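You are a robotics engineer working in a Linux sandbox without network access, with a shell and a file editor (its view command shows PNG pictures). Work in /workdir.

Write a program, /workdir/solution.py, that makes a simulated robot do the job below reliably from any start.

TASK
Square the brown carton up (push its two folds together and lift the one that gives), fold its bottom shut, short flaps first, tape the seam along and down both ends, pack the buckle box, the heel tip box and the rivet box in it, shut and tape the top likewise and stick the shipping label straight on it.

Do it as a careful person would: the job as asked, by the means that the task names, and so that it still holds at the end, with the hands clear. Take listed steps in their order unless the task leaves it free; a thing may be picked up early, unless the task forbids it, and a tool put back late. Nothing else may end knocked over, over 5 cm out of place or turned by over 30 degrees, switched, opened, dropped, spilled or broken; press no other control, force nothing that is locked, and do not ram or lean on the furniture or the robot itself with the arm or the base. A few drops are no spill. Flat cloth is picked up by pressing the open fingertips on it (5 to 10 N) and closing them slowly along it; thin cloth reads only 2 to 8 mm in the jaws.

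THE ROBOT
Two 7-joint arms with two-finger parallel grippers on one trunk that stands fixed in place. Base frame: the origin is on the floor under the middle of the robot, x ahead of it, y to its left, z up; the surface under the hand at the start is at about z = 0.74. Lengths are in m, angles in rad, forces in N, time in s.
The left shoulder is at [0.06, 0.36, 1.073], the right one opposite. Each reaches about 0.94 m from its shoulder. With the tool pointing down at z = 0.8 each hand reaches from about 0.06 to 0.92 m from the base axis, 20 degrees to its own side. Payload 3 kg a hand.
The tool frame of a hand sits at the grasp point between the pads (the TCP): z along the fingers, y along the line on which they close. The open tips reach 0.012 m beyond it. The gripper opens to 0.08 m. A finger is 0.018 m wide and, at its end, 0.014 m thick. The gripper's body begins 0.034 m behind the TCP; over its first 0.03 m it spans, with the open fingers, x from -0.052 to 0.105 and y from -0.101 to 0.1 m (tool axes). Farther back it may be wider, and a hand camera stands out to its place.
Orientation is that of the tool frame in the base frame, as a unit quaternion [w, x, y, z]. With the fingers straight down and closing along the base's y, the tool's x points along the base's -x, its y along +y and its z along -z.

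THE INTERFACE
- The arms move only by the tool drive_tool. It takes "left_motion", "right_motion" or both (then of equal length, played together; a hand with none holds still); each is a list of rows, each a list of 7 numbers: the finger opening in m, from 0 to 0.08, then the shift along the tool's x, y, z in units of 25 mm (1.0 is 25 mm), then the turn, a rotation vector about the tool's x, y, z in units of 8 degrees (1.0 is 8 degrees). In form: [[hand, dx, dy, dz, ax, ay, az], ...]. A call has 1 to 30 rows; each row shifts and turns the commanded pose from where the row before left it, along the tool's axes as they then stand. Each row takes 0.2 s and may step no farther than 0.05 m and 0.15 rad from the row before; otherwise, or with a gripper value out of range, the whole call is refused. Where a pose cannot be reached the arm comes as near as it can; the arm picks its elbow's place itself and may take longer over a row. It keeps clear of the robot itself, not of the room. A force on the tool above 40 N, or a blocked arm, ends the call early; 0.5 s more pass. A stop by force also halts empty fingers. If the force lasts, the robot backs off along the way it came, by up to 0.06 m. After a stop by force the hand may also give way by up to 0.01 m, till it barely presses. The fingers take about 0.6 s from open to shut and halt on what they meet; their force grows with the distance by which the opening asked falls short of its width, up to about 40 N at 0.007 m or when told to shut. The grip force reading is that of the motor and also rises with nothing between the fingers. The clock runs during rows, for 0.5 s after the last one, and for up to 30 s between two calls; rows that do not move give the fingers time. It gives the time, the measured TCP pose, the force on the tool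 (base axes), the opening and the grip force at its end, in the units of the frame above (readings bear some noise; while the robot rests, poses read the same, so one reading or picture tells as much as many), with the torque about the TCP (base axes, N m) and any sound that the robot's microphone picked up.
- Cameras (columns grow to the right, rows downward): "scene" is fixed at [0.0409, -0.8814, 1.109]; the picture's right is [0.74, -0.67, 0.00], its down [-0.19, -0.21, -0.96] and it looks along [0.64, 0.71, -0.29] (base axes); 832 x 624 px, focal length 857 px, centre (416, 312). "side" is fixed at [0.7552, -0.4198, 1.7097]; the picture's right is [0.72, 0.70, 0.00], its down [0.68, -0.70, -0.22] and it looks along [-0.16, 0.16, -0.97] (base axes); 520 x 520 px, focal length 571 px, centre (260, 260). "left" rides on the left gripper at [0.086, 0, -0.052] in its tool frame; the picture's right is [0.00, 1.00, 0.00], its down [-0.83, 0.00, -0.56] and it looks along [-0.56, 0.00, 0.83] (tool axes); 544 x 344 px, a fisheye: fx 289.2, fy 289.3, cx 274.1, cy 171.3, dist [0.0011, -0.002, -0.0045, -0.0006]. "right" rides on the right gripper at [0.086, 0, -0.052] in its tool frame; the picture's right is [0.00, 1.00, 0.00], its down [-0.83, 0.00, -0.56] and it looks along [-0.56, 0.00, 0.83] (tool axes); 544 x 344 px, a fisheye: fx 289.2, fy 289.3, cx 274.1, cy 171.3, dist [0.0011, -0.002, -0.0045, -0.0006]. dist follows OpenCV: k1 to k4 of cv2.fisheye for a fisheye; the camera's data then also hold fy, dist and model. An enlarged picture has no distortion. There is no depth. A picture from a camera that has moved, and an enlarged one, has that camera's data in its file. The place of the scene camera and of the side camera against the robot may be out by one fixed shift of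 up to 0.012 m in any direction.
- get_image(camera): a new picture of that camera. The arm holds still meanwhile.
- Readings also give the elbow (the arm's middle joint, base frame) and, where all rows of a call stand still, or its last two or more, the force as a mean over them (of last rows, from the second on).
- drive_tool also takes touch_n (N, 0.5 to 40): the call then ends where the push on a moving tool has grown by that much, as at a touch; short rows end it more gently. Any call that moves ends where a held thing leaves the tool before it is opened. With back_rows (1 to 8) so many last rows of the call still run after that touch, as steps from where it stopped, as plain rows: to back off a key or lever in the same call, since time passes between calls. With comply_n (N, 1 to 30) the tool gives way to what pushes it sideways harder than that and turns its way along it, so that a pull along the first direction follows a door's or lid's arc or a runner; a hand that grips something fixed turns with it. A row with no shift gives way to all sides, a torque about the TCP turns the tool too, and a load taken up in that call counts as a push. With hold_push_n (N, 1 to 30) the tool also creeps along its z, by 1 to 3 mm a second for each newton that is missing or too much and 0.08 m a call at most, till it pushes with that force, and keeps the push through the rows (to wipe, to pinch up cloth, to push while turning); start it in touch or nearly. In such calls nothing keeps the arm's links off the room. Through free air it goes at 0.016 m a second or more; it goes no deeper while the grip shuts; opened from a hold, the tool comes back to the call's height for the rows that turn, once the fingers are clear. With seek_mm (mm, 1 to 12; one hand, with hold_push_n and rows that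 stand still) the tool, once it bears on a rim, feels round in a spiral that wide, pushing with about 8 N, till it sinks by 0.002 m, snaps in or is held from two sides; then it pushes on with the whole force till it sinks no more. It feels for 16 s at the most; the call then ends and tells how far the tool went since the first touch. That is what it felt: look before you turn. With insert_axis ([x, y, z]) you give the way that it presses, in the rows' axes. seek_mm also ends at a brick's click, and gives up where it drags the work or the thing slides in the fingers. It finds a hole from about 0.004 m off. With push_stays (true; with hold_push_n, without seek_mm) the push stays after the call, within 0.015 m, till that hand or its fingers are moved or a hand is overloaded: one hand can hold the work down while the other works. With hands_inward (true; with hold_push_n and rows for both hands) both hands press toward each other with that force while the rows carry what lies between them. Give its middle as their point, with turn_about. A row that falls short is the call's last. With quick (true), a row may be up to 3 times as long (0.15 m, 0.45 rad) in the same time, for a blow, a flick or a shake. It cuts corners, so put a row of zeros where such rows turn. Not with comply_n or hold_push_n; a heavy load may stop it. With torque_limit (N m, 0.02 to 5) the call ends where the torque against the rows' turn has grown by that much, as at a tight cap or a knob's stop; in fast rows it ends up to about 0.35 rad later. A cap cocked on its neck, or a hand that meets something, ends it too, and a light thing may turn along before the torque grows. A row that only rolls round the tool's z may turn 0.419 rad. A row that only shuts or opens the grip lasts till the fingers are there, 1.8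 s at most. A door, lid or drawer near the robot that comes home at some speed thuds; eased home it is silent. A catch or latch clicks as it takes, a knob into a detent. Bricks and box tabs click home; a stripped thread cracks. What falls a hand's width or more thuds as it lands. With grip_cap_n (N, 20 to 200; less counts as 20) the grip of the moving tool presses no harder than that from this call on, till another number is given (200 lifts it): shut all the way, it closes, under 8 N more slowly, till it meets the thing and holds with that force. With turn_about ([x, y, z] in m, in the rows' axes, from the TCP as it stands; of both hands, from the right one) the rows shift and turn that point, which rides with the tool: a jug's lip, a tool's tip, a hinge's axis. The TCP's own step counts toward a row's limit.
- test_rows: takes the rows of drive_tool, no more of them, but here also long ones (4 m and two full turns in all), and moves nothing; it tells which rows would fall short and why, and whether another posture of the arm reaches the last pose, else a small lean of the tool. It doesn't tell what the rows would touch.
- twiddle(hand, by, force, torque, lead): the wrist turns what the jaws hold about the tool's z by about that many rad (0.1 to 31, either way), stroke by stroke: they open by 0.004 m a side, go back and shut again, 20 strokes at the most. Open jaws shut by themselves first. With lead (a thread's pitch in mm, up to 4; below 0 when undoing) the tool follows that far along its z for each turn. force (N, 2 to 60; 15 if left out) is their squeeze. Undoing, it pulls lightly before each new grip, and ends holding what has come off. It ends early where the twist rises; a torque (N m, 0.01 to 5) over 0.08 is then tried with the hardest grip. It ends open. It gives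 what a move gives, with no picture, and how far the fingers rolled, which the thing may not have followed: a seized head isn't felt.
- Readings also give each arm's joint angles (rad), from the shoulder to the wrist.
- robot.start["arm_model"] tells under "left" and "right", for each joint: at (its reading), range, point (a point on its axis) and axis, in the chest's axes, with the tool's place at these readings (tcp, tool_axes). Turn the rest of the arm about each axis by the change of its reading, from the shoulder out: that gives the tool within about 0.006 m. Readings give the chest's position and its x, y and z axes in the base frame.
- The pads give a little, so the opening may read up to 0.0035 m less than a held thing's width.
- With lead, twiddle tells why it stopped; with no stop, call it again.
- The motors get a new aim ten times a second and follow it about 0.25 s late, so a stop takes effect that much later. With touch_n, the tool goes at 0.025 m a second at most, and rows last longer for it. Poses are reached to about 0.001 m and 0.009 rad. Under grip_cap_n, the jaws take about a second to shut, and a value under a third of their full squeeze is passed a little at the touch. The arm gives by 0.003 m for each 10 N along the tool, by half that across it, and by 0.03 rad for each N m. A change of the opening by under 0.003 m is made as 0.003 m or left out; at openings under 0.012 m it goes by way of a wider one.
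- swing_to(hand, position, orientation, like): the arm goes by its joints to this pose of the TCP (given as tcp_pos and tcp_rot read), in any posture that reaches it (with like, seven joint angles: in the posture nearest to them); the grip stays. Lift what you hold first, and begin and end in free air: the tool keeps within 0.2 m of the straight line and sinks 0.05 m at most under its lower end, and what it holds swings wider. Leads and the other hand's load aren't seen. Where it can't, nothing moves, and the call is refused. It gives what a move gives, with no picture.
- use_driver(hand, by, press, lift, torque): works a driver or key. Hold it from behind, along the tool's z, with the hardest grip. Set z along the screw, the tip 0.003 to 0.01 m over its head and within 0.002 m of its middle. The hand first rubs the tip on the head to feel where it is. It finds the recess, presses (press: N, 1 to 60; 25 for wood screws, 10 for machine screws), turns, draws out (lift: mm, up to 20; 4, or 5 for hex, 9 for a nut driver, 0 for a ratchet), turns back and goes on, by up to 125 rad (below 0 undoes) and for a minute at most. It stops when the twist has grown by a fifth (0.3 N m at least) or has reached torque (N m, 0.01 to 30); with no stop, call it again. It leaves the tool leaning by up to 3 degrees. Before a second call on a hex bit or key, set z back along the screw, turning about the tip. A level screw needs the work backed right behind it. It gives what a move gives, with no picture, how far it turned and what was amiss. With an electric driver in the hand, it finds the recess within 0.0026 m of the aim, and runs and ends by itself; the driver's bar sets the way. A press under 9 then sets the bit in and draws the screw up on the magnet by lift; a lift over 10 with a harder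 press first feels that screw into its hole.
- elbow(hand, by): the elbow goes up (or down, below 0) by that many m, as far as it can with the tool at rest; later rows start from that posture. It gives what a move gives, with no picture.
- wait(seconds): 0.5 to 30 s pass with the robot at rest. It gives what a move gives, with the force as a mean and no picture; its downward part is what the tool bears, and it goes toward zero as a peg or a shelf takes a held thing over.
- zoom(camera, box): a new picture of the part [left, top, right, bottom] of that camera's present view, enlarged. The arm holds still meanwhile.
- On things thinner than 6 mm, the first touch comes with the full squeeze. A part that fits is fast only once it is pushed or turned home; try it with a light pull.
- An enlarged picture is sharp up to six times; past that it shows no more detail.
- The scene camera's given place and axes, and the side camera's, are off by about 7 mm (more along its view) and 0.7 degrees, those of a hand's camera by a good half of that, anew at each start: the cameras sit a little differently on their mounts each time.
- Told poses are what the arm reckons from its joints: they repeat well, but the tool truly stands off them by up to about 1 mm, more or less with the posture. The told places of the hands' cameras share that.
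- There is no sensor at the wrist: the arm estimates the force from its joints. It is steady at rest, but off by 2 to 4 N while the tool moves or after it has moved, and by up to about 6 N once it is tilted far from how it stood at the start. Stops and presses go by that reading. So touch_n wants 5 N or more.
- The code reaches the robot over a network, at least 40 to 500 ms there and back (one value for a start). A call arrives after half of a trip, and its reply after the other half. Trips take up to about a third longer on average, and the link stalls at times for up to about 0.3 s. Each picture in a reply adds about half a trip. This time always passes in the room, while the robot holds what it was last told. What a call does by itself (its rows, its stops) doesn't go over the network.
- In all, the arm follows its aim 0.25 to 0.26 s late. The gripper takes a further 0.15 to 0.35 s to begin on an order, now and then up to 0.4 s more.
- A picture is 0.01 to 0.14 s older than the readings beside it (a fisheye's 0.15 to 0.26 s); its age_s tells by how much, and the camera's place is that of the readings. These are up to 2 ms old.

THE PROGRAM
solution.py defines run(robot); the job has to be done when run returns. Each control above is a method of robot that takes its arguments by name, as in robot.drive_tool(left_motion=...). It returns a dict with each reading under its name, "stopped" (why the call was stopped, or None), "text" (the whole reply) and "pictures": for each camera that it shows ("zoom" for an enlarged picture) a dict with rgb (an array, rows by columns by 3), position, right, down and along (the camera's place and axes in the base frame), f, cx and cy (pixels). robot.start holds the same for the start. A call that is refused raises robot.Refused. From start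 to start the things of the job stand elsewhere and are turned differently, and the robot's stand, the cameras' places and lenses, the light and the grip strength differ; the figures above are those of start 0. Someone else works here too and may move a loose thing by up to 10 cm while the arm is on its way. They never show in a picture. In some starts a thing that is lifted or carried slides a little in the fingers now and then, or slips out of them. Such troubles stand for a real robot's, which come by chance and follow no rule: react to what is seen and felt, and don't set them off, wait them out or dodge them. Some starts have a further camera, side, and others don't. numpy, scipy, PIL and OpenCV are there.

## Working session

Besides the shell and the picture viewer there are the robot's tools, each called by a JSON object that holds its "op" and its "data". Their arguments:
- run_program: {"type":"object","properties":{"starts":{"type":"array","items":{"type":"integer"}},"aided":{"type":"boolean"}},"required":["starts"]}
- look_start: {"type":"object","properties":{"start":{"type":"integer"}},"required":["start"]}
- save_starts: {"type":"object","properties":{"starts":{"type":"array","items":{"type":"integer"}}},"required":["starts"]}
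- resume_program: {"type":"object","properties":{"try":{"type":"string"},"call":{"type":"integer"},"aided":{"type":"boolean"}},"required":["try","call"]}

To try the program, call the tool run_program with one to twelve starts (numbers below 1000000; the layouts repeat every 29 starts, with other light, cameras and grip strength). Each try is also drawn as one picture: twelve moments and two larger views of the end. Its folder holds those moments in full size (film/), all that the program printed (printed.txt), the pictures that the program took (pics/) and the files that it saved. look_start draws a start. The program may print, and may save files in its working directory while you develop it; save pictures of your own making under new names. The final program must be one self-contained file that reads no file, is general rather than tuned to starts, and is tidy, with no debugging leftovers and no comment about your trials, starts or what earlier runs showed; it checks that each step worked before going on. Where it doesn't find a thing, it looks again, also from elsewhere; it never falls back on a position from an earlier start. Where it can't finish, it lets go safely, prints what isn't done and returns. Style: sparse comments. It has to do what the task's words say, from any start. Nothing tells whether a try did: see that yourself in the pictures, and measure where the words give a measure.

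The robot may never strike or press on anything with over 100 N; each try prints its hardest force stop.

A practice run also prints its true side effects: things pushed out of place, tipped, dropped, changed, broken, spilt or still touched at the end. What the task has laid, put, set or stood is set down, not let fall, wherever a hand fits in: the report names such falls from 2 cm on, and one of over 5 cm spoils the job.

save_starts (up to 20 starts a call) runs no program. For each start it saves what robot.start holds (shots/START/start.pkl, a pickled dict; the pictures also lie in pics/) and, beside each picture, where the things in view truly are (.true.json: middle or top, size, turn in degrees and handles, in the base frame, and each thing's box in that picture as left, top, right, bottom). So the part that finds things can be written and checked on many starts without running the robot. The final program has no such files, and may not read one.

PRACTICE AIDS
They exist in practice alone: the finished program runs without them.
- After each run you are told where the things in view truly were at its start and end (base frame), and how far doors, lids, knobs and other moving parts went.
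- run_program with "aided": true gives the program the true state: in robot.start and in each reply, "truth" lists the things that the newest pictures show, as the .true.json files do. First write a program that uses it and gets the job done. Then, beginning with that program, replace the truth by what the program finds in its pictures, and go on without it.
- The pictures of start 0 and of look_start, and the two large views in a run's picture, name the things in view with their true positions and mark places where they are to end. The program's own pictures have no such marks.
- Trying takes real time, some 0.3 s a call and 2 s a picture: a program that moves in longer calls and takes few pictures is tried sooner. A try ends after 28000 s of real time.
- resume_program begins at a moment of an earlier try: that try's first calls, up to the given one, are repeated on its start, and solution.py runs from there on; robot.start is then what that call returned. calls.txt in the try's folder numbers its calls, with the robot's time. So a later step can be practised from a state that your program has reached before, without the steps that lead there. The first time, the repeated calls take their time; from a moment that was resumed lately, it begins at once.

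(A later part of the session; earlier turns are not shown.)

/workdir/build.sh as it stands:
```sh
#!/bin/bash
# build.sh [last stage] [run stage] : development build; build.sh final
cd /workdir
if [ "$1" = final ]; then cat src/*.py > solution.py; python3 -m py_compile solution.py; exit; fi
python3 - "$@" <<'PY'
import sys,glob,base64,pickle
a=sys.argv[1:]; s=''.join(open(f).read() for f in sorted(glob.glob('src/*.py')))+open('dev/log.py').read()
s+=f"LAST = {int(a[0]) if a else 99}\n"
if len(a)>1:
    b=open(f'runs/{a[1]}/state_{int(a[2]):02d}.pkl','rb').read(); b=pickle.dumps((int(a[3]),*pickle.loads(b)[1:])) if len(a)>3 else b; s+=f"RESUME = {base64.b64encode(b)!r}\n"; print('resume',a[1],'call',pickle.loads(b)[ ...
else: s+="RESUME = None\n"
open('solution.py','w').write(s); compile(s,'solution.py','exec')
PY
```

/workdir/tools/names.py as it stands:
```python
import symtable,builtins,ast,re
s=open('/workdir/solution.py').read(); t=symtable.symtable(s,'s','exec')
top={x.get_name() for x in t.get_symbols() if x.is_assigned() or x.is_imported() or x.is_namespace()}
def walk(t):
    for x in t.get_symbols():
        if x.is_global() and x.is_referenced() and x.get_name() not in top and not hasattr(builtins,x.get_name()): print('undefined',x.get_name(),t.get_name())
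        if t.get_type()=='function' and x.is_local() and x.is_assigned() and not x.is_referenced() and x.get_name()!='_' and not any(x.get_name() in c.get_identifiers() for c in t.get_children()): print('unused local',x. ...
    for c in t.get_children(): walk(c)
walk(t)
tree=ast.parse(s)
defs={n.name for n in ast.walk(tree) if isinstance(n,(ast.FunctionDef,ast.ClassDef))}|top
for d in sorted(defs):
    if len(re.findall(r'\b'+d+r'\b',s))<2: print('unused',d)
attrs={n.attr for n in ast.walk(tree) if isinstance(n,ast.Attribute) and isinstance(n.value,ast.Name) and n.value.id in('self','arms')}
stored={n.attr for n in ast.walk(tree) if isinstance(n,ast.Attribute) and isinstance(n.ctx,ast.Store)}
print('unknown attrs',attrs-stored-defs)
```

```bash
cd /workdir; ./build.sh final; python3 tools/names.py 2>&1 | tail -5; cp solution.py v/solution_090.py; wc solution.py; cat dev/log.py
```

```text
unused local points slits
unused local v slits
unused local target calibrate_eyes
unused local box release_pose
unknown attrs set()
 1850 10694 87996 solution.py
# ---- dev only
import pickle, sys, base64, traceback, time
np.set_printoptions(precision=4, suppress=True, linewidth=250)
TRACE = open('trace.txt', 'w', buffering=1)
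JOINTS = open('joints.txt', 'w', buffering=1)
LOG = []; THINGS = []
_print = print
def print(*a): _print(*a); TRACE.write('PRINT ' + ' '.join(map(str, a)) + '\n')
def _f(v, k=3): return '(' + ' '.join(f'{x:.{k}f}' for x in v) + ')'
def _state(T):
    s = ''
    c = T.get('brown carton')
    if c: s += f" C{_f(c['centre'])} y{c['yaw']:.0f} t{c['tilt']}"
    for n in ('right wall', 'left wall'):
        if 'brown carton ' + n in T: s += f" w{T['brown carton ' + n]['now']:.0f}"; break
    for e in ('bottom', 'top'):
        s += ' ' + e[0].upper() + ':' + ','.join(f"{T[k]['now']:.0f}" if k in T else '' for n in ('left', 'right', 'front', 'back') for k in [f'brown carton {n} {e} flap'])
    return s
class Spy:
    def __init__(s, robot, n): s.r = robot; s.n = n; s.start = dict(robot.start); s.truth = {}; s.Refused = robot.Refused; s.start.setdefault('arm_model', {h: {'range': [[-2.862, 2.862], [-1.728, 1.728], [-2.862, 2.862], [0.105, 3.037], [-2.862, 2.862], [-0.576, 3.124], [-3.648, 2.077]]} for h in SIDE})
    def __getattr__(s, name):
        def call(**k):
            fr = sys._getframe(1); names = []
            while fr and len(names) < 1:
                if fr.f_code.co_name not in ('play', 'move', 'one', 'both', 'wait', 'pinch', 'view', 'look', '<listcomp>', 'look_from_sides', '_view', '<lambda>', 'follow', '<dictcomp>', 'go'): names.append(f'{fr.f_code.co_name}:{fr.f_lineno}')
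                fr = fr.f_back
            r = getattr(s.r, name)(**k); s.n += 1
            T = s.truth = {t['name']: t for t in r.get('truth', [])}
            THINGS.append((s.n, names[0], {k: (t['centre'], t.get('yaw'), t.get('tilt')) for k, t in T.items() if not k.startswith('brown carton ')},
                           {h: (r[h + '_tcp_pos'], r[h + '_tcp_rot'], r[h + '_width']) for h in SIDE if h + '_tcp_pos' in r}))
            if name != 'get_image': pickle.dump(THINGS, open('things.pkl', 'wb'))
            line = f"{s.n} {r.get('clock', 0):.0f}s {names[0]} {name[:5]}"
            for h in SIDE:
                if h + '_tcp_pos' in r and (h + '_motion' in k or k.get('hand') == h or name == 'wait' or np.linalg.norm(r[h + '_contact_force']) > 5):
                    line += f" {h[0].upper()}{_f(r[h + '_tcp_pos'])} F{_f(r[h + '_contact_force'], 0)} w{r[h + '_width'] * 1000:.1f}" + (f" T{r['right_ft_torque'][1]:.2f} G{r['right_grasp_force']:.0f}" if h == 'right' and JOB.has_gun else '')
            if name != 'get_image': line += _state(T)
            if r.get("stopped"): line += " STOP " + r["stopped"].replace("stopped in row", "row").replace("the force on the tool passed its limit at", "").replace("(the readings are from after the stop)", "")[:70]
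            for t in r.get('text', '').split('\n'):
                if 'out of reach' in t or 'fell short' in t: line += '\n   SHORT ' + t[:6] + t[t.find(':'):][:150] + str([r.get(h + '_joint angles') for h in SIDE if h in t[:6]])
            if 'left_joint angles' in r: JOINTS.write(f"{s.n} {names[0]} " + ' '.join(_f(r[h + '_joint angles'], 2) for h in SIDE) + '\n')
            for t in r.get('text', '').split('\n'):
                if 'sound' in t or 'heard' in t or 'thud' in t: line += ' SOUND ' + t[:60]
            if name != "get_image": TRACE.write(line + "\n")
            if name == 'get_image':
                LOG.append(dict(n=s.n, hand=k['camera'], where=names[0], truth=T, mount=JOB.eyes[k['camera']].mount.copy(), cast=JOB.eyes[k['camera']].cast, w=JOB.arms.width(k['camera'])))
                pickle.dump(LOG, open('log.pkl', 'wb'))
            return r
        return call
def _watch(name):
    f = globals()[name]
    def g(*a, **k):
        r = f(*a, **k); c = sys._getframe(1).f_code.co_name
        if c not in ('calibrate',):
            if c == 'locate': c = sys._getframe(3).f_code.co_name
            TRACE.write(f'   {name} {c} {_f(r.values[:2], 4)} {_f(r.values[2:], 1)} m{r.match:.2f}' + (' ' + ' '.join(_f(e.mount * 1000, 1) for e in JOB.eyes.values()) if name == 'calibrate' else '') + '\n')
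        return r
    globals()[name] = g
_watch('fit'); _watch('calibrate')
for _n in ('is_taped', 'filled', 'posture'):
    def _w(f, n=_n):
        def g(*a, **k):
            r = f(*a, **k); TRACE.write(f'   {n} -> {r}\n'); return r
        return g
    setattr(Job, _n, _w(getattr(Job, _n)))
_locate = locate
def locate(*a, **k): return _locate(*a, **k)
def run(robot):
    global JOB
    first, n = 0, 0
    if RESUME: first, n, state, aim = pickle.loads(base64.b64decode(RESUME))
    spy = Spy(robot, n); JOB = job = Job(spy)
    if RESUME:
        for h, (m, c) in state.pop('eyes').items(): job.eyes[h].mount, job.eyes[h].cast = m, c
        if 'gun_home' in state: state['lifted_from'] = {'tape gun': state.pop('gun_home')}
        job.__dict__.update(state); job.arms.aim = {h: Pose(*a) for h, a in aim.items()}
    for k, stage in enumerate(job.stages()):
        stage = stage[-1] if isinstance(stage, tuple) else stage
        if k < first: continue
        state = {a: v for a, v in job.__dict__.items() if a not in ('robot', 'arms', 'eyes', 'views')}
        state['eyes'] = {h: (e.mount, e.cast) for h, e in job.eyes.items()}
        pickle.dump((k, spy.n, state, {h: tuple(a) for h, a in job.arms.aim.items()}), open(f'state_{k:02d}.pkl', 'wb'))
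        TRACE.write(f'== {k} {stage.__name__} after call {spy.n}\n')
        if k > LAST: break
        try: stage()
        except Exception as e:
            tb = traceback.extract_tb(e.__traceback__)
            msg = f'FAILED {k} {stage.__name__}: {e!r} at ' + ' '.join(f'{t.name}:{t.lineno}' for t in tb[1:])
            print(msg); break
    TRACE.write(f'== end after call {spy.n}\n')
```

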